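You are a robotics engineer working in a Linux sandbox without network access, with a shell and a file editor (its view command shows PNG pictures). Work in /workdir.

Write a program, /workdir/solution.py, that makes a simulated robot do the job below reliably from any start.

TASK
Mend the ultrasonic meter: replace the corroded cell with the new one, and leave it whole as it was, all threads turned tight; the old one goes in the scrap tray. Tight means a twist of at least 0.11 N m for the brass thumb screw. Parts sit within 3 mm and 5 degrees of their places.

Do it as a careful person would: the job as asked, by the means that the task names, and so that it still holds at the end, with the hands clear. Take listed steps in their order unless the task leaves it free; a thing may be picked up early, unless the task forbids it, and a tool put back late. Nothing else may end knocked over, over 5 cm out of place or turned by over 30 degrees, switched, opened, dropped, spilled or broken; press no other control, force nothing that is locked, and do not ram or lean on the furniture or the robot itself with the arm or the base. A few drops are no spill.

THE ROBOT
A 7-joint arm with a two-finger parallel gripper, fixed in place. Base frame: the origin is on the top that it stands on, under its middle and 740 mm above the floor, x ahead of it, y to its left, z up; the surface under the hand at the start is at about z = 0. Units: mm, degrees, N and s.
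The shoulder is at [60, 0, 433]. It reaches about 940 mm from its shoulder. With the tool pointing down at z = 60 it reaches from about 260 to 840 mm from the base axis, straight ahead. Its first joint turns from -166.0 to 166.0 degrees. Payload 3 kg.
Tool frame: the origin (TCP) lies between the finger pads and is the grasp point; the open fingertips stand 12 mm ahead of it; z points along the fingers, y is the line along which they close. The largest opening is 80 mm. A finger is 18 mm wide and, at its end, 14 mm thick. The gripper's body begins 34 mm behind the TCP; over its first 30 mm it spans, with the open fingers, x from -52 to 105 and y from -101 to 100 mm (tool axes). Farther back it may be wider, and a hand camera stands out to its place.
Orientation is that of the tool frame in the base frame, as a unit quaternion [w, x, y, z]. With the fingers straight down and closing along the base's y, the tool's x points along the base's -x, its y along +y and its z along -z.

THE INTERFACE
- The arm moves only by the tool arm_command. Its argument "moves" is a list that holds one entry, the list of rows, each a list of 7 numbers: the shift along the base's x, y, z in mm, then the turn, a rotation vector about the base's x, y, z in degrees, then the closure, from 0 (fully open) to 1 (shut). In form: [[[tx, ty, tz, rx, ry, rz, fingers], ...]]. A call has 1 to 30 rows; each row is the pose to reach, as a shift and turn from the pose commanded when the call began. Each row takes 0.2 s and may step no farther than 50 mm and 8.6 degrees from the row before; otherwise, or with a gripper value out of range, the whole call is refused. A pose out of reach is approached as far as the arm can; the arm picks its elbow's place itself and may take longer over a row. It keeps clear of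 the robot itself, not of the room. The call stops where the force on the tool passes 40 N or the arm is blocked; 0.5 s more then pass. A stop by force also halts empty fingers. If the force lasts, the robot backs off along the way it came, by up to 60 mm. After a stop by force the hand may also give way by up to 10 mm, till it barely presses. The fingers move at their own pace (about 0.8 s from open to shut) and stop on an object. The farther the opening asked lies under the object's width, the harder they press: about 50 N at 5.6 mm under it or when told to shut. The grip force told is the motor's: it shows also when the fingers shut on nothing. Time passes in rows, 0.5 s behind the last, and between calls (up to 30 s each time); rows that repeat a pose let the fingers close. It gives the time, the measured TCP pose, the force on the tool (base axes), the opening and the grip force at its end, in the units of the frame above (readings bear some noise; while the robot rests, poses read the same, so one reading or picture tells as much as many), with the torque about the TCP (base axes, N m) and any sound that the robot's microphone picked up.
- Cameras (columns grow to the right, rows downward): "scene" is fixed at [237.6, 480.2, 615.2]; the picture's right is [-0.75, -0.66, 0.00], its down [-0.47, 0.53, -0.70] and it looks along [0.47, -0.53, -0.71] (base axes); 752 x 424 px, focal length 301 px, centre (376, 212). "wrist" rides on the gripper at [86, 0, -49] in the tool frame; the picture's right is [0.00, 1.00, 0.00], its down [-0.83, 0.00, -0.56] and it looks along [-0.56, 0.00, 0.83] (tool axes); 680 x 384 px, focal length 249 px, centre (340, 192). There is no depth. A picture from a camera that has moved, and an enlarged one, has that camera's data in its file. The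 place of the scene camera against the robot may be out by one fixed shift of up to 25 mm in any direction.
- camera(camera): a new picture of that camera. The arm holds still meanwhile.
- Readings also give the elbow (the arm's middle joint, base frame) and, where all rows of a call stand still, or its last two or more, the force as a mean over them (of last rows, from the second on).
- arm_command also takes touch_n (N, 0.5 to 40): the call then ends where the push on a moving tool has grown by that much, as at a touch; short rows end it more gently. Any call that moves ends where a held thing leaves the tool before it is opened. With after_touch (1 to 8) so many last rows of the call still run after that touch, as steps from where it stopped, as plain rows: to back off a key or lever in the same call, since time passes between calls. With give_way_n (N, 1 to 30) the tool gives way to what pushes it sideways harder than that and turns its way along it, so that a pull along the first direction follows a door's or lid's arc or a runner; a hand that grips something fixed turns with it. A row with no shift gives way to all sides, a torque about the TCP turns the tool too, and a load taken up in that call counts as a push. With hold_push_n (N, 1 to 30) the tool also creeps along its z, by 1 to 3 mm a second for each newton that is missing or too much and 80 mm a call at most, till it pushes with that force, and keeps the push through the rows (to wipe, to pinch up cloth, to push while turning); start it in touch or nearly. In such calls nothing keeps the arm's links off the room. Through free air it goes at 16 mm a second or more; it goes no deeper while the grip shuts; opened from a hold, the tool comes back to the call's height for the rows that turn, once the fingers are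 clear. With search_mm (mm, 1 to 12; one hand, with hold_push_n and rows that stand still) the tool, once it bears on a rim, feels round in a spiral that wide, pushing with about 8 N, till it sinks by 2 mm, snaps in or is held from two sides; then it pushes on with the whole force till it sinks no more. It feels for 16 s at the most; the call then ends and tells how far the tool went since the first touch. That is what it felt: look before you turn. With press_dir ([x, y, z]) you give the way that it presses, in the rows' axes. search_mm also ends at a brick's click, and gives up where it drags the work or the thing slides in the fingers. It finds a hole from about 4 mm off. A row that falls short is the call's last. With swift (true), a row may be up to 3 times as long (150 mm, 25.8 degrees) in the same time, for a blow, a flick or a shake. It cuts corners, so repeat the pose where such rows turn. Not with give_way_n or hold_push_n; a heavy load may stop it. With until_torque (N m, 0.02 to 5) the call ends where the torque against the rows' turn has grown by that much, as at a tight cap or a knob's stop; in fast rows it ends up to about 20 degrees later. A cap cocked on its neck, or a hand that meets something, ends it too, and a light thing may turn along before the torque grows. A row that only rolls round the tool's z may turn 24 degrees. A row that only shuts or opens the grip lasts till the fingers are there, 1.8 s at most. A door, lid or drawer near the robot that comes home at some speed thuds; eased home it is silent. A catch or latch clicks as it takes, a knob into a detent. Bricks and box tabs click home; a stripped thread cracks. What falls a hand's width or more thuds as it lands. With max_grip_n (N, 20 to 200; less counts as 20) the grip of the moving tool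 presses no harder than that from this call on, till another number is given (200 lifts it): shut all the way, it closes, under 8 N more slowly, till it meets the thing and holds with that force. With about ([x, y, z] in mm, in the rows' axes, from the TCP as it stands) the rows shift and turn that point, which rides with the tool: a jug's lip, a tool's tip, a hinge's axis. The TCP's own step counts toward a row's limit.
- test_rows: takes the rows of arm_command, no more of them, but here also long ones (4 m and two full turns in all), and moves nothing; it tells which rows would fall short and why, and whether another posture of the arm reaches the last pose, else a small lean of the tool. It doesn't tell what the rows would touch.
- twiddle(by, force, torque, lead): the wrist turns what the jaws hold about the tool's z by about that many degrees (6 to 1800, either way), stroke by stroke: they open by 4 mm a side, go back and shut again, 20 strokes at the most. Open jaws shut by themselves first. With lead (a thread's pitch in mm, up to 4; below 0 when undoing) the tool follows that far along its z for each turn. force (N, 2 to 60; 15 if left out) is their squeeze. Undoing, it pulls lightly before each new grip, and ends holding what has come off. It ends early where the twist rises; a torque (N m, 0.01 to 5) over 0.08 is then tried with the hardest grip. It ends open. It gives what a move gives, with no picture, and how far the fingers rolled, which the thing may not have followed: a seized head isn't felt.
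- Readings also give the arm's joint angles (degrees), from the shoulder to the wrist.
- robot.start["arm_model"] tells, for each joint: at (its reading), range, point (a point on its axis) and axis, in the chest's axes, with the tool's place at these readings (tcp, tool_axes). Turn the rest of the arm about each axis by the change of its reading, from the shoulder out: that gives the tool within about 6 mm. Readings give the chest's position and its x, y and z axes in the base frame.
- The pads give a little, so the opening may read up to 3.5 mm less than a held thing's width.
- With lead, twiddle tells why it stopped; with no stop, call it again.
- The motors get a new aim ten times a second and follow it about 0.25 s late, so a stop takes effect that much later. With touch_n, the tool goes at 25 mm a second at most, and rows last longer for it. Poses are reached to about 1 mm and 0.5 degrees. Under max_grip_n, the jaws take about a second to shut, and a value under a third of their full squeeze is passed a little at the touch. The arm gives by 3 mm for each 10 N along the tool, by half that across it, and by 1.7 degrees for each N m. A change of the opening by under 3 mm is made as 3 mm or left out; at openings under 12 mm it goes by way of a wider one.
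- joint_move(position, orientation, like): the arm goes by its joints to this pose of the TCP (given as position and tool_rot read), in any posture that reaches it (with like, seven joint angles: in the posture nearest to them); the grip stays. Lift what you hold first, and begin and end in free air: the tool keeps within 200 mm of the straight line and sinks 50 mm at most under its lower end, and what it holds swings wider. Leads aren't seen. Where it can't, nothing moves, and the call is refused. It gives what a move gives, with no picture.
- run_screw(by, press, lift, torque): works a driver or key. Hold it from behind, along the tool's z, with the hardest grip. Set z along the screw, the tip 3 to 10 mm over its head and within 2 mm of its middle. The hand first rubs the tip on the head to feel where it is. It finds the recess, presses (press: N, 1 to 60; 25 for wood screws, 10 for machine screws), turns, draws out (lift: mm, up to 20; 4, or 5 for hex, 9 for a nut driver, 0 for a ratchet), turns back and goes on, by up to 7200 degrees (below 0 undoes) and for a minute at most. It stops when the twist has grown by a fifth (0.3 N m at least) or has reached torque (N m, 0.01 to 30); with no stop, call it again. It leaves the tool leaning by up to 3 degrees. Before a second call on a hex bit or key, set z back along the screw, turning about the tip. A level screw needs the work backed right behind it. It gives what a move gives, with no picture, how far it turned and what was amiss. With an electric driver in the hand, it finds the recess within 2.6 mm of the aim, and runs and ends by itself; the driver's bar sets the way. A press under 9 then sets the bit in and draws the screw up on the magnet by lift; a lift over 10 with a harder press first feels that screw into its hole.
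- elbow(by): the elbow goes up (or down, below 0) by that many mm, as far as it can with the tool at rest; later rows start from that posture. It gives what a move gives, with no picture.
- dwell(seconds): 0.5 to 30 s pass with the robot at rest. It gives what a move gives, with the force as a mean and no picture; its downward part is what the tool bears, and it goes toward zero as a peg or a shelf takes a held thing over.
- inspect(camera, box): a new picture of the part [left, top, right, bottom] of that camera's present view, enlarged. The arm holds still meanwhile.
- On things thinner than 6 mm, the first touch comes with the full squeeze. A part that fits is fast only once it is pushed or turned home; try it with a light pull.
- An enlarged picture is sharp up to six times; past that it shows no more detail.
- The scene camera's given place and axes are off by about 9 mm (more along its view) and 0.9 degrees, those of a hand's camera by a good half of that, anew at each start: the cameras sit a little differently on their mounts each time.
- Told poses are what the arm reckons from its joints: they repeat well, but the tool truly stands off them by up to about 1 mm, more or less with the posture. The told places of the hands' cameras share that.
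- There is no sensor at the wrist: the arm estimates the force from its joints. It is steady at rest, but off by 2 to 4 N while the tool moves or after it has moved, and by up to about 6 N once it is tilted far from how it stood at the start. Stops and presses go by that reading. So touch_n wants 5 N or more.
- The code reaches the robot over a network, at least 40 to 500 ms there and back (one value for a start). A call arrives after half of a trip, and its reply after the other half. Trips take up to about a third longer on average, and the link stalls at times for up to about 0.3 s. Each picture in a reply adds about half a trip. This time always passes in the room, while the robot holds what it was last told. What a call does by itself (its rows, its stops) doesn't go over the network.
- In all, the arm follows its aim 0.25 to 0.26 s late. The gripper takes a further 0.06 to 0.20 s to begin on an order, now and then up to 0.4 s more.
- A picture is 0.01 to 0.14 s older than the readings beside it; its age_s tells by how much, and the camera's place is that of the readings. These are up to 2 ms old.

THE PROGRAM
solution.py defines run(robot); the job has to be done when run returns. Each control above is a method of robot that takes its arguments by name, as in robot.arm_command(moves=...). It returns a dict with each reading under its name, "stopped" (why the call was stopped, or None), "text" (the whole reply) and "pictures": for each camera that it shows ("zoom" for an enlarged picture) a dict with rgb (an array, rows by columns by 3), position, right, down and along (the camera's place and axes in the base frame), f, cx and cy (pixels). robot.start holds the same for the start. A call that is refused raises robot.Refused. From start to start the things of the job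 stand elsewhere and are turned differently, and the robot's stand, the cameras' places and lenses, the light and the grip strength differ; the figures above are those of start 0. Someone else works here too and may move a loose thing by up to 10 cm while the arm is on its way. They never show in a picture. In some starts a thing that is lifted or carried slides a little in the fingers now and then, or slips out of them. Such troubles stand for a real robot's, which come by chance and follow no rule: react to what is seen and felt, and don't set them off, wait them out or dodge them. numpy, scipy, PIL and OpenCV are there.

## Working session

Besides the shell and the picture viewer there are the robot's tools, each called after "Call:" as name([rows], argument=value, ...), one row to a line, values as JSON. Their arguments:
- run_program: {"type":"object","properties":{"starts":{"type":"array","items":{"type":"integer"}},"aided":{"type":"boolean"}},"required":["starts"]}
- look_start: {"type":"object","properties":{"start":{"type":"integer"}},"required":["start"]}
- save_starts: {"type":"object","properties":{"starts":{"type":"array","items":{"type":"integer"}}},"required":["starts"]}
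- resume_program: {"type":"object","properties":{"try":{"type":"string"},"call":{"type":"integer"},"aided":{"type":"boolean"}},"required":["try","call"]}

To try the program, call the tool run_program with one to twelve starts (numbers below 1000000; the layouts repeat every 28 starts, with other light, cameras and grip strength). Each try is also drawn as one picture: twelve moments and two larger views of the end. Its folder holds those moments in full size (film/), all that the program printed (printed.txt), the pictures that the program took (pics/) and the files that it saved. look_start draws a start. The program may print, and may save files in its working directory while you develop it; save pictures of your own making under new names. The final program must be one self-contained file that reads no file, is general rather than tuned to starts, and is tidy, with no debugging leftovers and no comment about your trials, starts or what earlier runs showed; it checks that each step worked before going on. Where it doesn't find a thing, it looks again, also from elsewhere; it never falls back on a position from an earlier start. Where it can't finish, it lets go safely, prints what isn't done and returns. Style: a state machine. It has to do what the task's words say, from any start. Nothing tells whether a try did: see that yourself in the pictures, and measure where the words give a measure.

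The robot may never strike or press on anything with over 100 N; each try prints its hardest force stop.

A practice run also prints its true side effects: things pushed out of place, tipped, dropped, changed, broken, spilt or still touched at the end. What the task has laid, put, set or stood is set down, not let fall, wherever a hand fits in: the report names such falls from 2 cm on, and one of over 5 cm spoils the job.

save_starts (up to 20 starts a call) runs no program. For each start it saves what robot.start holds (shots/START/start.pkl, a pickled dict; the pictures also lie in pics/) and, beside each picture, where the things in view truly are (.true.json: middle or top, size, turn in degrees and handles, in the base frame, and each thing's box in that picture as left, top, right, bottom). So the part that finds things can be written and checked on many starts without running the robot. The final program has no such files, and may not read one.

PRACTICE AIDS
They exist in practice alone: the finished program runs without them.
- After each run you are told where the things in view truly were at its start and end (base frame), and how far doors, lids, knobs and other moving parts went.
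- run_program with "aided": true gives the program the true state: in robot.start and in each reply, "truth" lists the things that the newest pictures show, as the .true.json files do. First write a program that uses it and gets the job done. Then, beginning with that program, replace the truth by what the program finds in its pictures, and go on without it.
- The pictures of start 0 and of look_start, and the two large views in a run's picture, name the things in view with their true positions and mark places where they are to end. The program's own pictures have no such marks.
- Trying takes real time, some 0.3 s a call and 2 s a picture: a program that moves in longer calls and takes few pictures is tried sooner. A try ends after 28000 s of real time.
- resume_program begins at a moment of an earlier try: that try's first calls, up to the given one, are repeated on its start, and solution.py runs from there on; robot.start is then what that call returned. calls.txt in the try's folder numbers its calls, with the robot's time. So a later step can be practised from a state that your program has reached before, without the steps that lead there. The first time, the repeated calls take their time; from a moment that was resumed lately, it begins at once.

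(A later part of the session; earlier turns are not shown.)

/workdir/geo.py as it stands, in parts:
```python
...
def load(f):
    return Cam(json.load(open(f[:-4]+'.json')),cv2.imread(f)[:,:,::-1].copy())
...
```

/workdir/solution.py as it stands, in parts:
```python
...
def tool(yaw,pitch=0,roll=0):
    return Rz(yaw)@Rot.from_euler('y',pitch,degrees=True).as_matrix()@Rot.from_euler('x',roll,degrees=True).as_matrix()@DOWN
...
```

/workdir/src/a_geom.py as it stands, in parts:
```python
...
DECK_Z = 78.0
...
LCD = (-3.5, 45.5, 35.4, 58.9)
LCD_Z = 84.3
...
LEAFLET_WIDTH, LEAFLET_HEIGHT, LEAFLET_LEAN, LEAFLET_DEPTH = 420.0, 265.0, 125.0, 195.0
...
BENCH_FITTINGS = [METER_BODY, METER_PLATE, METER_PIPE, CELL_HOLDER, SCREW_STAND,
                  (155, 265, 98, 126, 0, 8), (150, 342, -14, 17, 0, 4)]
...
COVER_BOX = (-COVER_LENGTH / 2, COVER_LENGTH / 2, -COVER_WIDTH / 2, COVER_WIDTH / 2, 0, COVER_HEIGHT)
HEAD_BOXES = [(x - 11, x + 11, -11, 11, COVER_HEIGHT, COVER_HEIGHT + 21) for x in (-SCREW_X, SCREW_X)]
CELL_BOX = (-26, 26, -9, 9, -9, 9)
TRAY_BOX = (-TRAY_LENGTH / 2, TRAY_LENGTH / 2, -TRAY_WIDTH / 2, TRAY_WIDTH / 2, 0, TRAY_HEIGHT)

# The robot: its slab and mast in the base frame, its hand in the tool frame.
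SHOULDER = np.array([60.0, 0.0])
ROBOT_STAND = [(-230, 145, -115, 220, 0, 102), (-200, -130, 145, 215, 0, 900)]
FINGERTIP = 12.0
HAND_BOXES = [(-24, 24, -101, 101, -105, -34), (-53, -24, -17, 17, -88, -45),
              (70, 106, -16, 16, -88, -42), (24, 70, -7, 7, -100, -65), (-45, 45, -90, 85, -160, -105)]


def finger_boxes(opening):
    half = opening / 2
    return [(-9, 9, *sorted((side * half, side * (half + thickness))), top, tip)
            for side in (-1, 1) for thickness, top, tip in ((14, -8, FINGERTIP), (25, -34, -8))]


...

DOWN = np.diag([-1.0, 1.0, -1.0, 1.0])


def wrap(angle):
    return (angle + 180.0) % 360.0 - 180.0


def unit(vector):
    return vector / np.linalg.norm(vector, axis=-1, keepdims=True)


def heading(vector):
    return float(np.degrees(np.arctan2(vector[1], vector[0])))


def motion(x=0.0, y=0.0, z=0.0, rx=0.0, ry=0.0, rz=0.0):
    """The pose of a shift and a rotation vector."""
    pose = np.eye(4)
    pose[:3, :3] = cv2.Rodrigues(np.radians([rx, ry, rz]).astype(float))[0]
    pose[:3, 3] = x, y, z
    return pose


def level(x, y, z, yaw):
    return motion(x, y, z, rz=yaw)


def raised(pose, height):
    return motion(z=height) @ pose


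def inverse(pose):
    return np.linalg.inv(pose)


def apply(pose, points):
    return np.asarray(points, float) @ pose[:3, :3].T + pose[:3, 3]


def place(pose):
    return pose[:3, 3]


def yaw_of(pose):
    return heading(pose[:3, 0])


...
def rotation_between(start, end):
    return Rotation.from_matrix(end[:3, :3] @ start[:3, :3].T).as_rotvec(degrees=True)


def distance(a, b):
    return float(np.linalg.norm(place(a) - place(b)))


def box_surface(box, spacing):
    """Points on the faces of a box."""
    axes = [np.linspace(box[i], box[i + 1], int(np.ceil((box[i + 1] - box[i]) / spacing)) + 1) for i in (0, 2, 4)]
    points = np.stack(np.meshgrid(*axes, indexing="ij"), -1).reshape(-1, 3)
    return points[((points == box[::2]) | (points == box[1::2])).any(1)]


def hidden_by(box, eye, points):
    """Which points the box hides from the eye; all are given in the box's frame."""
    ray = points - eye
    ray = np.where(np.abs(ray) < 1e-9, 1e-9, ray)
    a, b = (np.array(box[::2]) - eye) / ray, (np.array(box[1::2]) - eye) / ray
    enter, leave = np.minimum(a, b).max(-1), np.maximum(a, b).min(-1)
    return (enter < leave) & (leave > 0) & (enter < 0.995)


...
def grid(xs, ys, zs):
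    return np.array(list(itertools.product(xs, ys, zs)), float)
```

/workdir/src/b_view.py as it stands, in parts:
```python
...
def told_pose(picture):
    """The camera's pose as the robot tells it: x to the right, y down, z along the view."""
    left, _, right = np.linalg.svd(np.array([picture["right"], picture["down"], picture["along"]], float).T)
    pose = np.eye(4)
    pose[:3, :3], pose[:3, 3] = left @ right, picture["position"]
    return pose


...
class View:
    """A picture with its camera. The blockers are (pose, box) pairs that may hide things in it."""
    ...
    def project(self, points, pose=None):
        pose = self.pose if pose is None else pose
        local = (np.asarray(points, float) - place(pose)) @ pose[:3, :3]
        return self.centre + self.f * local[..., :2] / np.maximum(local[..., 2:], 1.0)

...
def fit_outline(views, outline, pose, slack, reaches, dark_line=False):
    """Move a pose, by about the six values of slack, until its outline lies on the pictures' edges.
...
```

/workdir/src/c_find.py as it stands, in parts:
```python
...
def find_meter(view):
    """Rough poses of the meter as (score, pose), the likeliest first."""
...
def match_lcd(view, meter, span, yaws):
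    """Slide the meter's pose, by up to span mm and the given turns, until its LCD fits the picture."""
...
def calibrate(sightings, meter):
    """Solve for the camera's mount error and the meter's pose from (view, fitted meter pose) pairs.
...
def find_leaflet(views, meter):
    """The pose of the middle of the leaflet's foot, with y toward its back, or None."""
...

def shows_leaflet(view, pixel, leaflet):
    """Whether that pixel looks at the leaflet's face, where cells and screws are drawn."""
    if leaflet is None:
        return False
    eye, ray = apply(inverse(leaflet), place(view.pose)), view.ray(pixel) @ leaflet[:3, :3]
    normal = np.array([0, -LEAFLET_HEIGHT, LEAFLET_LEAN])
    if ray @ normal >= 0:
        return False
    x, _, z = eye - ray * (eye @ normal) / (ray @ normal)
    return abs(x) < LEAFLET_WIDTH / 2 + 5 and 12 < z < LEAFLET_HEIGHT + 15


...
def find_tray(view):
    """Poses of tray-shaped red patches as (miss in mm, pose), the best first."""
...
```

View /workdir/pics/all_scene.png

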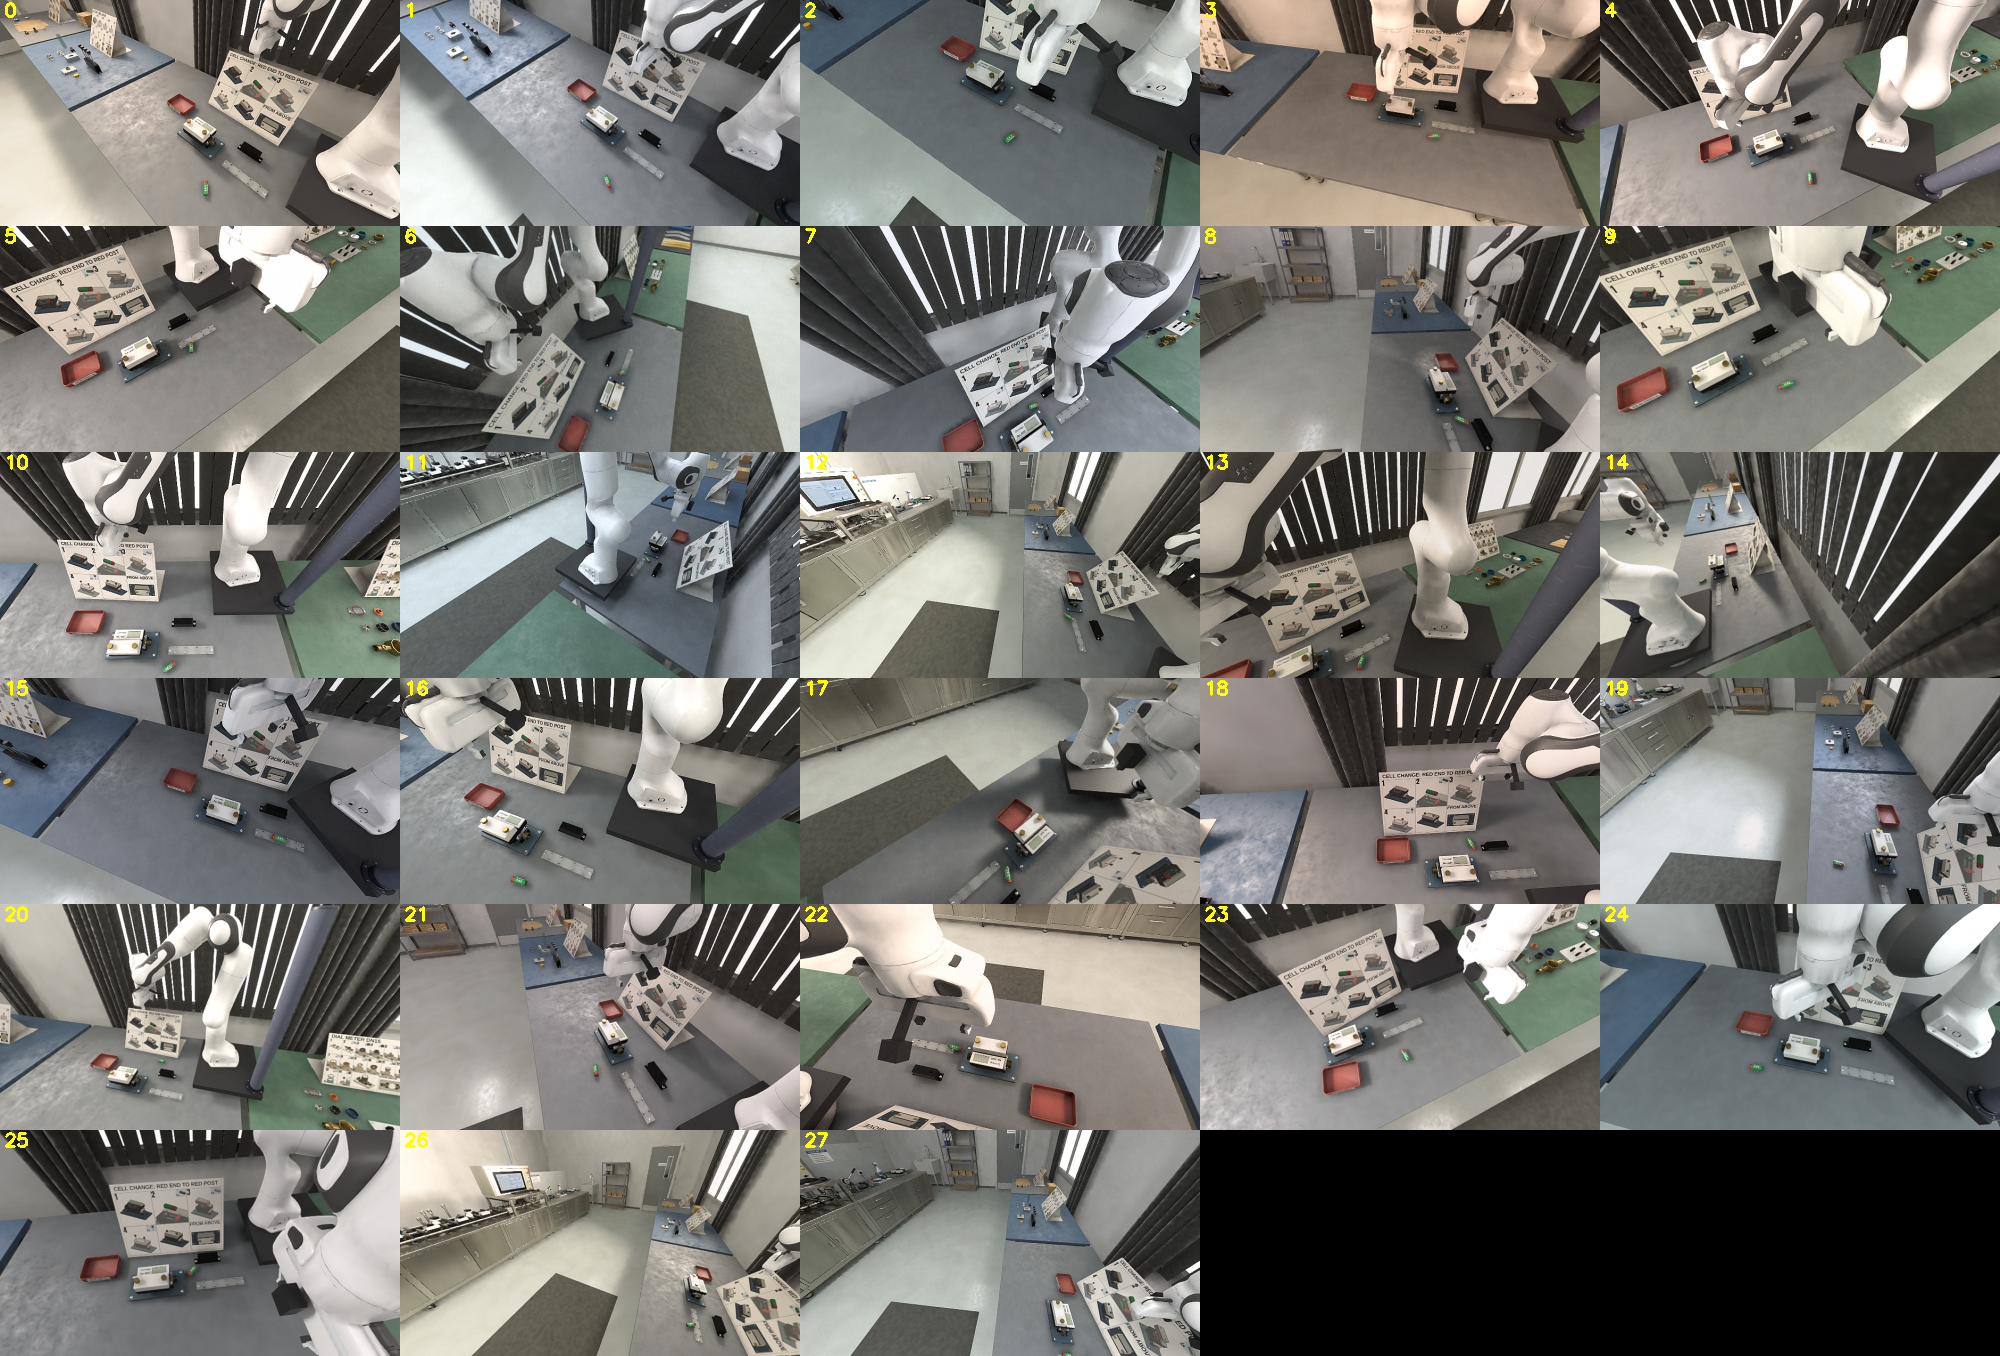

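```bash
cd /workdir && python3 - <<'E'
import re
s=open('src/a_geom.py').read()
s=s.replace('''DOWN = np.diag([-1.0, 1.0, -1.0, 1.0])
''','''DOWN = np.diag([1.0, -1.0, -1.0, 1.0])  # frame @ DOWN is the tool pointing down, its camera on the frame's +x side
''')
old=s[s.index('def box_surface'):s.index('def hidden_by')]
s=s.replace(old,'''def grown(box, margin):
    return tuple(np.array(box) + margin * np.array([-1, 1, -1, 1, -1, 1]))


def pack(solids):
    """Turn (pose, box) pairs into arrays of middles, axes and half sizes."""
    poses, boxes = np.array([pose for pose, _ in solids]), np.array([box for _, box in solids], float)
    middles = (poses[:, :3, :3] @ (boxes[:, ::2] + boxes[:, 1::2])[..., None] / 2)[..., 0] + poses[:, :3, 3]
    return middles, poses[:, :3, :3].transpose(0, 2, 1), (boxes[:, 1::2] - boxes[:, ::2]) / 2


def gap(first, second):
    """The least gap between two packs of boxes, by separating axes; below 0 where they overlap."""
    (middle_a, axes_a, half_a), (middle_b, axes_b, half_b) = first, second
    pairs = len(middle_a), len(middle_b)
    crossed = np.cross(axes_a[:, None, :, None], axes_b[None, :, None]).reshape(*pairs, 9, 3)
    ways = np.concatenate([np.broadcast_to(axes_a[:, None], (*pairs, 3, 3)),
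                           np.broadcast_to(axes_b[None], (*pairs, 3, 3)), unit(crossed + 1e-9)], 2)
    apart = np.abs(ways @ (middle_b[None] - middle_a[:, None])[..., None])[..., 0]
    apart -= np.abs(ways @ (axes_a * half_a[..., None]).transpose(0, 2, 1)[:, None]).sum(-1)
    apart -= np.abs(ways @ (axes_b * half_b[..., None]).transpose(0, 2, 1)[None]).sum(-1)
    return float(apart.max(-1).min())


''')
s=s.replace('''# The robot: its slab and mast in the base frame, its hand in the tool frame.
SHOULDER = np.array([60.0, 0.0])
ROBOT_STAND = [(-230, 145, -115, 220, 0, 102), (-200, -130, 145, 215, 0, 900)]
''','''# The robot: its slab and mast in the base frame, its hand in the tool frame.
SHOULDER, SHOULDER_Z = np.array([60.0, 0.0]), 433.0
WRIST_BEHIND, WRIST_INWARD, WRIST_REACH = 207.0, 88.0, 695.0
WRIST_ANGLES = (-190.0, 88.0)
ROBOT_STAND = [(-230, 145, -115, 220, 0, 102), (-200, -130, 145, 215, 0, 900)]
TABLE = (-2000, 2000, -2000, 2000, -100, 0)
''')
open('src/a_geom.py','w').write(s)
E
cat > src/d_arm.py <<'E'


# ---------------------------------------------------------------- the arm

class Blocked(Exception):
    """The arm met something, or found no way."""


class Dropped(Exception):
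    """The held thing has left the fingers."""


class Unfinished(Exception):
    """The job can't be carried on."""


def azimuth(pose):
    return heading(place(pose)[:2] - SHOULDER)


def wrist_angle(tool):
    """About where the arm's last joint stands at that tool pose."""
    return wrap(azimuth(tool) - yaw_of(tool) + 225.0) - 45.0


def tool_at(point, wrist):
    """The tool pointing down at a point, with the last joint at about that angle."""
    return level(*point, heading(np.asarray(point)[:2] - SHOULDER) + 180.0 - wrist) @ DOWN


def wrist_frame(tool):
    """A frame on the tool's axis at the height of the wrist, with x away from the shoulder and z up the tool."""
    up, outward = -tool[:3, 2], np.append(place(tool)[:2] - SHOULDER, 0.0)
    left = unit(np.cross(up, outward))
    frame = np.eye(4)
    frame[:3] = np.stack([np.cross(left, up), left, up, place(tool) + WRIST_BEHIND * up], 1)
    return frame


def reachable(tool):
    wrist = apply(wrist_frame(tool), (-WRIST_INWARD, 0, 0))
    return (np.linalg.norm(wrist - (*SHOULDER, SHOULDER_Z)) < WRIST_REACH
            and np.linalg.norm(place(tool)[:2] - SHOULDER) > 250
            and WRIST_ANGLES[0] <= wrist_angle(tool) <= WRIST_ANGLES[1])


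def hand_solids(tool, opening):
    return ([(tool, box) for box in HAND_BOXES + finger_boxes(opening)]
            + [(wrist_frame(tool), (-150, 50, -65, 130, -55, 80))])


def straight_way(start, end, step, turn=8.0):
    """Poses from start (left out) to end; the hand rolls the way round that its last joint allows."""
    roll = wrap(azimuth(end) - azimuth(start)) - (wrist_angle(end) - wrist_angle(start))
    if abs(wrap(yaw_of(end) - yaw_of(start))) < 20:
        roll = wrap(roll)
    lean = rotation_between(start, motion(rz=-roll) @ end)
    count = max(1, int(np.ceil(max(distance(start, end) / step, np.hypot(roll, np.linalg.norm(lean)) / turn))))
    poses = []
    for share in np.arange(1, count + 1) / count:
        pose = motion(rz=share * roll) @ motion(0, 0, 0, *(share * lean)) @ start
        pose[:3, 3] = place(start) + share * (place(end) - place(start))
        poses.append(pose)
    return poses


class Arm:
    """The robot's controls in terms of tool poses, with the newest readings."""

    def __init__(self, robot):
        self.robot = robot
        self.reading = robot.start
        self.closure = 0.0
        self.load = None  # (width, [(pose in the tool frame, box)]) of what the hand holds
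        self.lens = robot.start["pictures"]["wrist"]
        self.mount = inverse(self.pose) @ told_pose(self.lens)
        self.mount_error = np.zeros(6)
        self.cast = None

    @property
    def pose(self):
        w, x, y, z = self.reading["tool_rot"]
        pose = np.eye(4)
        pose[:3, :3], pose[:3, 3] = Rotation.from_quat([x, y, z, w]).as_matrix(), self.reading["position"]
        return pose

    @property
    def width(self):
        return self.reading["grip_width"]

    @property
    def force(self):
        return np.array(self.reading["wrist_force"], float)

    def holds(self, width):
        return self.reading["gripper_force"] > 3 and -4.5 < self.width - width < 3

    def solids(self, tool, opening=None):
        solids = hand_solids(tool, self.width if opening is None else opening)
        return solids + [(tool @ pose, box) for pose, box in (self.load[1] if self.load else [])]

    def rows(self, rows, **options):
        """Run rows; gives why they were stopped, or None."""
        self.reading = self.robot.arm_command(moves=[[[float(value) for value in row] for row in rows]], **options)
        self.closure = rows[-1][6]
        if self.load and not self.holds(self.load[0]):
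            self.load = None
            raise Dropped
        return self.reading["stopped"]

    def follow(self, poses, **options):
        """Go through closely spaced poses; gives why the arm stopped short, or None."""
        while poses:
            start, rows = self.pose, []
            while poses and len(rows) < 29 and np.linalg.norm(rotation_between(start, poses[0])) < 165:
                rows.append([*(place(poses[0]) - place(start)), *rotation_between(start, poses[0]), self.closure])
                poses = poses[1:]
            stopped = self.rows(rows + rows[-1:], **options)
            if stopped:
                return stopped
        return None

    def move(self, *corners, step=40.0):
        """Go through free air by way of the corners."""
        starts = (self.pose,) + corners[:-1]
        stopped = self.follow([pose for a, b in zip(starts, corners) for pose in straight_way(a, b, step)])
        if stopped and distance(self.pose, corners[-1]) > 3:
            raise Blocked(stopped)

    def settle(self, goal, tolerance=0.35):
        """Take out what is left of the error after a move."""
        for _ in range(2):
            if distance(self.pose, goal) > tolerance or np.linalg.norm(rotation_between(self.pose, goal)) > 0.4:
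                self.move(goal)

    def feel(self, goal, force, step=4.0, **options):
        """Go slowly toward a pose until the push has grown by that force; gives the mm that are left."""
        self.follow(straight_way(self.pose, goal, step), touch_n=force, **options)
        return distance(self.pose, goal)

    def open(self, opening):
        self.load = None
        if abs(self.width - opening) > 1.5 or self.reading["gripper_force"] > 3:
            self.rows([[0, 0, 0, 0, 0, 0, 1 - opening / 80]])

    def shut(self, force):
        self.rows([[0, 0, 0, 0, 0, 0, 1.0]], max_grip_n=force)

    def twiddle(self, **arguments):
        """Let the wrist turn a screw; gives the reply's words."""
        self.reading = self.robot.twiddle(**arguments)
        self.closure = 1 - self.width / 80
        return self.reading["text"]

    def _view(self, picture):
        fingers = [(self.pose, grown(box, 1.5)) for box in finger_boxes(self.width) + HAND_BOXES[:1]]
        return View(picture, self.mount_error, self.cast, fingers)

    def look(self):
        return self._view(self.robot.camera(camera="wrist")["pictures"]["wrist"])

    def look_at(self, points):
        """An enlarged picture that takes in those points."""
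        whole = View(self.lens)
        pixels = whole.project(points, self.pose @ self.mount @ motion(*self.mount_error))
        low, high = np.clip(pixels.min(0), 0, whole.size), np.clip(pixels.max(0), 0, whole.size)
        size = whole.size * np.clip(((high - low) / whole.size).max(), 0.2, 1.0)
        corner = np.clip((low + high - size) / 2, 0, whole.size - size)
        box = [int(value) for value in (*corner, *(corner + size))]
        return self._view(self.robot.inspect(camera="wrist", box=box)["pictures"]["zoom"])

    def scene(self):
        return View(self.robot.camera(camera="scene")["pictures"]["scene"])
E
cat > src/e_job.py <<'E'


# ---------------------------------------------------------------- the job

TRAVEL_Z = 380.0


def corners_of(box):
    return grid(box[:2], box[2:4], box[4:])


class Job:
    """What is known of the bench, and one method for each state. A state returns the next one's name."""

    def __init__(self, robot):
        self.arm = Arm(robot)
        self.start_views = [View(picture) for picture in robot.start["pictures"].values()]
        self.meter = self.leaflet = self.tray = self.cover = None
        self.cells = {"old": None, "new": None}

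    # ------------------------------------------------------------ getting about

    def obstacles(self, without=None):
        solids = [(np.eye(4), box) for box in ROBOT_STAND + [TABLE]]
        solids += [(self.meter, box) for box in BENCH_FITTINGS]
        if self.leaflet is not None:
            solids += [(self.leaflet @ pose, box) for pose, box in leaflet_solids()]
        if self.tray is not None and without != "tray":
            solids.append((self.tray, grown(TRAY_BOX, 2)))
        if self.cover is not None and without != "cover":
            solids += [(self.cover, box) for box in [COVER_BOX] + HEAD_BOXES]
        solids += [(pose, CELL_BOX) for name, pose in self.cells.items() if pose is not None and name != without]
        return pack(solids)

    def travel(self, goal, margin=8.0):
        """Go to a pose by the lowest way that keeps clear of everything known."""
        start, obstacles = self.arm.pose, self.obstacles()
        margin = min(margin, *(gap(pack(self.arm.solids(end)), obstacles) - 0.5 for end in (start, goal)))
        heights = np.arange(max(start[2, 3], goal[2, 3]), TRAVEL_Z + 10, 10)
        ways = [(start, goal)] + [(raised(start, z - start[2, 3]), raised(goal, z - goal[2, 3])) for z in heights]
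        for first, last in ways:
            if all(gap(pack(self.arm.solids(pose)), obstacles) > margin for pose in straight_way(first, last, 12, 6)):
                break
        corners = [pose for pose, end in ((first, start), (last, goal)) if distance(pose, end) > 1]
        self.arm.move(*corners, goal, step=25.0 if self.arm.load else 40.0)

    def hover(self, point, z, wrist):
        """The pose above a point, drawn in toward the robot as far as the arm needs."""
        offset = np.asarray(point)[:2] - SHOULDER
        radius = np.clip(np.linalg.norm(offset), 330, 720)
        return tool_at((*(SHOULDER + radius * unit(offset)), z), wrist)

    # ------------------------------------------------------------ getting to know the bench

    def locate_meter(self):
        arm = self.arm
        guesses = [hit for view in self.start_views for hit in find_meter(view)[:2] if hit[0] > 0.75]
        spots = [place(pose) for _, pose in guesses]
        arm.move(raised(arm.pose, max(TRAVEL_Z - arm.pose[2, 3], 0)))
        lookouts = [(spot, 0.0) for spot in spots] + [(place(arm.pose), wrist) for wrist in (-45, 45, -135)]
        for spot, wrist in lookouts:
            arm.move(self.hover(spot, TRAVEL_Z, wrist))
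            for score, meter in find_meter(arm.look())[:2]:
                if score > 0.75 and self.confirm_meter(meter):
                    return "survey"
        raise Unfinished("the meter was not found")

    def confirm_meter(self, meter):
        """Look at a likely meter from another side; a drawing or a chance likeness doesn't stay in place."""
        self.arm.move(self.hover(place(meter), TRAVEL_Z, 60.0))
        view = self.arm.look()
        for score, again in find_meter(view)[:3]:
            if score > 0.75 and distance(again, meter) < 35 and abs(wrap(yaw_of(again) - yaw_of(meter))) < 12:
                self.meter, self.arm.cast = again, view.cast
                self.cover = raised(again, DECK_Z)
                return True
        return False

    def survey(self):
        arm = self.arm
        pictures = [arm.look()]
        for wrist in (-55.0, -170.0):
            arm.move(self.hover(place(self.meter), 330.0, wrist))
            pictures.append(arm.look())
        self.leaflet = find_leaflet(pictures, self.meter)
        self.calibrate_camera()
        for view in pictures:
            view.pose = view.told @ motion(*arm.mount_error)
        self.leaflet = find_leaflet(pictures, self.meter)
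        trays = sorted((hit for view in pictures for hit in find_tray(view)), key=lambda hit: hit[0])
        self.tray = trays[0][1] if trays else None
        return "done"

    def calibrate_camera(self):
        arm, sightings = self.arm, []
        for wrist, height in ((-170.0, 185.0), (-90.0, 170.0), (-10.0, 185.0), (70.0, 170.0)):
            self.travel(tool_at(apply(self.meter, (21, 40, height)), wrist))
            view = arm.look_at(apply(self.meter, corners_of(grown((*LCD, LCD_Z, LCD_Z), 24))))
            view.blockers += [(self.cover, box) for box in [grown(COVER_BOX, 1)] + HEAD_BOXES]
            rough = match_lcd(view, self.meter, 26, np.arange(-6, 6.1, 1.5))
            pose, share = fit_outline([view], lcd_outline, rough, (5, 5, 8, 1, 1, 3), (3, 1.5, 0.8), dark_line=True)
            self.note("lcd", share=share, meter=pose)
            if share > 0.7:
                sightings.append((view, pose))
        if len(sightings) < 3:
            raise Blocked("the display was not made out")
        arm.mount_error, self.meter, strain = calibrate(sightings, self.meter)
        self.cover = raised(self.meter, DECK_Z)
        self.note("calibrated", strain=strain, mount=arm.mount_error, meter=self.meter)

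    def note(self, *a, **k):
        pass


def run(robot):
    job, state = Job(robot), "locate_meter"
    while state != "done":
        state = getattr(job, state)()
    return job
E
python3 - <<'E'
s=open('/workdir/src/c_find.py').read()
s=s.replace('''def shows_leaflet(''','''def leaflet_solids():
    """The leaflet's leaning face and what stands behind it, with a margin, in the leaflet's frame."""
    half, slant = LEAFLET_WIDTH / 2 + 8, np.hypot(LEAFLET_LEAN, LEAFLET_HEIGHT)
    face = motion(rx=-np.degrees(np.arctan2(LEAFLET_LEAN, LEAFLET_HEIGHT)))
    return [(face, (-half, half, -5, 20, 0, slant + 8)),
            (np.eye(4), (-half, half, LEAFLET_LEAN * 0.7, LEAFLET_DEPTH + 10, 0, LEAFLET_HEIGHT * 0.7))]


def shows_leaflet(''')
open('/workdir/src/c_find.py','w').write(s)
E
cat > src/z_dev.py <<'E'


# ================================================================ DEV ONLY
import pickle as _pk, time as _time, traceback as _tb
_REC = []
_TRUTH = {}
def _fmt(v):
    if isinstance(v, np.ndarray) and v.shape == (4, 4):
        return '(%.1f %.1f %.1f y%.1f p%.1f r%.1f)' % (*v[:3, 3], yaw_of(v), np.degrees(np.arcsin(v[2, 0])), np.degrees(np.arcsin(v[2, 1])))
    if isinstance(v, np.ndarray): return str(np.round(v, 2).tolist())
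    if isinstance(v, float): return '%.2f' % v
    return str(v)
def _truth(names):
    return ' | '.join('%s %s y%s t%s' % (t['name'][-9:], t.get('centre', t.get('top')), t['yaw'], t.get('tilt')) for t in _TRUTH.values() if any(n in t['name'] for n in names))
def _note(self, tag, **k):
    names = [n for key in list(k) + [tag] for n in {'meter': ['cover'], 'cover': ['cover'], 'cell': ['cell'], 'tray': ['tray'], 'leaflet': ['leaf'], 'screw': ['screw']}.get(key, [])]
    print('%6.1f %s' % (self.arm.reading['time'], tag), ' '.join('%s=%s' % (a, _fmt(b)) for a, b in k.items()), ('  TRUE ' + _truth(names)) if _TRUTH and names else '')
Job.note = _note
class _Spy:
    def __init__(s, r): s.r = r; s.start = r.start; s.Refused = r.Refused; s.n = 0; s.last = r.start; s.state = ''
    def __getattr__(s, name):
        f = getattr(s.r, name)
        def call(**k):
            d = f(**k); s.n += 1
            for t in d.get('truth') or []:
                _TRUTH[t['name'] + (str(int(t['centre'][0] // 44)) + str(int(t['centre'][1] // 44)) if 'screw' in t['name'] else '')] = t
            if 'position' in d: s.last = d
            if name in ('camera', 'inspect'):
                p = list(d['pictures'].values())[0]
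                _REC.append(dict(n=s.n, state=s.state, kind=name, cam=k['camera'], pic={a: b for a, b in p.items() if a != 'rgb'}, truth=d.get('truth'),
                                 reading={a: b for a, b in s.last.items() if a not in ('pictures', 'truth', 'text', 'arm_model')}))
            elif 'position' in d:
                if d.get('stopped') or d.get('sound') or _VERBOSE:
                    print('     #%d %s t%.1f p%s F%s w%s g%s J7 %.0f el%s %s %s' % (s.n, name, d['time'], d['position'], d['wrist_force'], d['grip_width'], d['gripper_force'], d['joint angles'][6], np.round(d['elbow']).astype(int).tolist(), (d['stopped'] or '')[:90], d.get('sound') or ''))
            return d
        return call
_VERBOSE = False
_run = run
def run(robot):
    spy = _Spy(robot)
    jobs = []
    for name, f in list(vars(Job).items()):
        if callable(f) and f.__code__.co_argcount == 1 and not name.startswith('_') and name in _STATES:
            def wrap_(f, name):
                def g(self):
                    if not jobs: jobs.append(self)
                    spy.state = name
                    print('%6.1f == %s (call %d)' % (self.arm.reading['time'], name, spy.n))
                    try: return f(self)
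                    except Exception as e:
                        print('       !! %s %s at %s' % (type(e).__name__, e, [x.name + ':' + str(x.lineno) for x in _tb.extract_tb(e.__traceback__)][1:])); raise
                return g
            setattr(Job, name, wrap_(f, name))
    try: _run(spy)
    finally:
        j = jobs[0]
        j.note('end', meter=j.meter, leaflet=j.leaflet, tray=j.tray)
        _pk.dump(dict(rec=_REC, mount=j.arm.mount_error, cast=j.arm.cast, meter=j.meter, leaflet=j.leaflet, tray=j.tray, truth=_TRUTH), open('rec.pkl', 'wb'))
_STATES = globals().get('STATES') or ['locate_meter', 'survey']
E
cat > build.sh <<'E'
#!/bin/bash
# build.sh [dev]
cd /workdir
cat src/a_geom.py src/b_view.py src/c_find.py src/d_arm.py src/e_job.py > solution.py
if [ "$1" = dev ]; then cat src/z_dev.py >> solution.py; [ -n "$2" ] && echo "$2" >> solution.py; fi
python3 -c "import ast;ast.parse(open('solution.py').read())" && wc -l solution.py
E
chmod +x build.sh; ./build.sh dev "_VERBOSE=True"
```

```text
912 solution.py
```

Call:
run_program(starts=[0,12], aided=true)

```text
start 0: the program crashed; ended at 31 s after 18 calls; force stops 0; side effects: none; picture: runs/016_start0/film.png
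truly, at the start (base frame, mm): white battery cover middle [540.0, 192.0, 92.0], turned 180.0 degrees; new cell middle [378.0, 320.0, 9.0], turned -49.0 degrees; brass thumb screw middle [584.0, 192.0, 97.0], turned -180.0 degrees; brass thumb screw middle [496.0, 192.0, 97.0], turned -180.0 degrees; scrap tray top [770.0, 70.0, 4.0], turned 0.0 degrees; leaflet middle [461.0, -140.0, 133.0], turned 178.0 degrees
truly, at the end (base frame, mm): white battery cover middle [540.0, 192.0, 92.0], turned 180.0 degrees; new cell middle [378.0, 320.0, 9.0], turned -49.0 degrees; brass thumb screw middle [584.0, 192.0, 97.0], turned -180.0 degrees; brass thumb screw middle [496.0, 192.0, 97.0], turned -180.0 degrees; leaflet middle [461.0, -140.0, 133.0], turned 178.0 degrees; scrap tray middle [770.0, 70.0, 15.0], turned 180.0 degrees
[520.3, 149.7, 170.3] F[1.4, -0.7, 0.5] w80.0 g0.0 J7 -101 el[219, 91, 703]  
  24.1 lcd share=1.00 meter=(540.3 196.9 -4.8 y179.3 p0.2 r0.6)   TRUE ery cover [540.0, 192.0, 92.0] y180.0 t0
     #15 arm_command t27.4 p[521.2, 149.1, 184.7] F[0.0, -0.7, -0.8] w80.0 g0.1 J7 -29 el[197, 119, 704]  
  27.4 lcd share=1.00 meter=(545.4 193.3 -4.4 y179.3 p0.3 r-0.1)   TRUE ery cover [540.0, 192.0, 92.0] y180.0 t0
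     #17 arm_command t30.7 p[520.3, 150.0, 170.2] F[1.5, 0.0, -1.3] w80.0 g0.0 J7 40 el[189, 166, 683]  
  30.7 lcd share=1.00 meter=(542.5 187.7 -4.2 y179.4 p-0.1 r-0.6)   TRUE ery cover [540.0, 192.0, 92.0] y180.0 t0
  30.7 calibrated strain=0.42 mount=[2.78, -2.79, -6.75, -0.3, -0.29, -0.29] meter=(540.3 192.2 -0.0 y179.4 p0.0 r0.0)   TRUE ery cover [540.0, 192.0, 92.0] y180.0 t0
       !! error OpenCV(4.12.0) /io/opencv/modules/imgproc/src/convhull.cpp:143: error: (-215:Assertion failed) total >= 0 && (depth == CV_32F || depth == CV_32S) in function 'convexHull'
 at ['survey:823', '<genexpr>:823', 'find_tray:554']
  30.7 end meter=(540.3 192.2 -0.0 y179.4 p0.0 r0.0) leaflet=(458.0 -43.0 -0.0 y177.9 p0.0 r0.0) tray=None   TRUE ery cover [540.0, 192.0, 92.0] y180.0 t0 | crap tray [770.0, 70.0, 15.0] y180.0 t0 | leaflet [461.0, -140.0, 133.0] y178.0 t0
Traceback (most recent call last):
  File "solution.py", line 906, in run
    try: _run(spy)
         ~~~~^^^^^
  File "solution.py", line 851, in run
    state = getattr(job, state)()
  File "solution.py", line 901, in g
    try: return f(self)
                ~^^^^^^
  File "solution.py", line 823, in survey
    trays = sorted((hit for view in pictures for hit in find_tray(view)), key=lambda hit: hit[0])
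  File "solution.py", line 823, in <genexpr>
    trays = sorted((hit for view in pictures for hit in find_tray(view)), key=lambda hit: hit[0])
                                                        ~~~~~~~~~^^^^^^
  File "solution.py", line 554, in find_tray
    (x, y), sides, angle = cv2.minAreaRect(np.array(rim, np.float32)[:, :2])
                           ~~~~~~~~~~~~~~~^^^^^^^^^^^^^^^^^^^^^^^^^^^^^^^^^^
cv2.error: OpenCV(4.12.0) /io/opencv/modules/imgproc/src/convhull.cpp:143: error: (-215:Assertion failed) total >= 0 && (depth == CV_32F || depth == CV_32S) in function 'convexHull'

start 12: the program crashed; ended at 30 s after 18 calls; force stops 0; side effects: none; picture: runs/016_start12/film.png
truly, at the start (base frame, mm): white battery cover middle [588.0, -104.0, 92.0], turned 135.0 degrees; new cell middle [507.0, 23.0, 11.0], turned 6.0 degrees; brass thumb screw middle [619.0, -136.0, 97.0], turned 135.0 degrees; brass thumb screw middle [557.0, -73.0, 97.0], turned 135.0 degrees; scrap tray top [665.0, -353.0, 4.0], turned -45.0 degrees; leaflet middle [441.0, -408.0, 133.0], turned 128.0 degrees
truly, at the end (base frame, mm): white battery cover middle [588.0, -104.0, 92.0], turned 135.0 degrees; new cell middle [507.0, 23.0, 11.0], turned 6.0 degrees; brass thumb screw middle [619.0, -136.0, 97.0], turned 135.0 degrees; brass thumb screw middle [557.0, -73.0, 97.0], turned 135.0 degrees; scrap tray top [665.0, -353.0, 4.0], turned -45.0 degrees; scrap tray middle [665.0, -353.0, 15.0], turned 135.0 degrees; leaflet middle [441.0, -408.0, 133.0], turned 128.0 degrees
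117.4, 169.9] F[0.7, -0.6, -1.5] w80.0 g0.0 J7 -81 el[234, -72, 700]  
  23.3 lcd share=1.00 meter=(591.7 -108.0 0.4 y134.6 p-0.1 r-0.3)   TRUE ery cover [588.0, -104.0, 92.0] y135.0 t0
     #15 arm_command t26.3 p[541.1, -117.5, 185.0] F[1.8, 1.9, 0.7] w80.0 g0.0 J7 -11 el[231, -39, 709]  
  26.3 lcd share=1.00 meter=(585.7 -109.0 0.5 y134.6 p-0.5 r0.1)   TRUE ery cover [588.0, -104.0, 92.0] y135.0 t0
     #17 arm_command t29.6 p[542.1, -117.7, 169.5] F[0.6, 0.7, -1.3] w80.0 g0.0 J7 60 el[249, -11, 699]  
  29.6 lcd share=1.00 meter=(584.4 -102.8 0.4 y134.6 p-0.2 r0.2)   TRUE ery cover [588.0, -104.0, 92.0] y135.0 t0
  29.6 calibrated strain=0.53 mount=[3.09, 3.18, 1.88, 0.35, 0.25, 0.06] meter=(588.5 -104.6 -0.0 y134.6 p0.0 r0.0)   TRUE ery cover [588.0, -104.0, 92.0] y135.0 t0
       !! error OpenCV(4.12.0) /io/opencv/modules/imgproc/src/convhull.cpp:143: error: (-215:Assertion failed) total >= 0 && (depth == CV_32F || depth == CV_32S) in function 'convexHull'
 at ['survey:823', '<genexpr>:823', 'find_tray:554']
  29.6 end meter=(588.5 -104.6 -0.0 y134.6 p0.0 r0.0) leaflet=(514.8 -346.0 -0.0 y127.6 p0.0 r0.0) tray=None   TRUE ery cover [588.0, -104.0, 92.0] y135.0 t0 | crap tray [665.0, -353.0, 15.0] y135.0 t0 | leaflet [441.0, -408.0, 133.0] y128.0 t0
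Traceback (most recent call last):
  File "solution.py", line 906, in run
    try: _run(spy)
         ~~~~^^^^^
  File "solution.py", line 851, in run
    state = getattr(job, state)()
  File "solution.py", line 901, in g
    try: return f(self)
                ~^^^^^^
  File "solution.py", line 823, in survey
    trays = sorted((hit for view in pictures for hit in find_tray(view)), key=lambda hit: hit[0])
  File "solution.py", line 823, in <genexpr>
    trays = sorted((hit for view in pictures for hit in find_tray(view)), key=lambda hit: hit[0])
                                                        ~~~~~~~~~^^^^^^
  File "solution.py", line 554, in find_tray
    (x, y), sides, angle = cv2.minAreaRect(np.array(rim, np.float32)[:, :2])
                           ~~~~~~~~~~~~~~~^^^^^^^^^^^^^^^^^^^^^^^^^^^^^^^^^^
cv2.error: OpenCV(4.12.0) /io/opencv/modules/imgproc/src/convhull.cpp:143: error: (-215:Assertion failed) total >= 0 && (depth == CV_32F || depth == CV_32S) in function 'convexHull'
```

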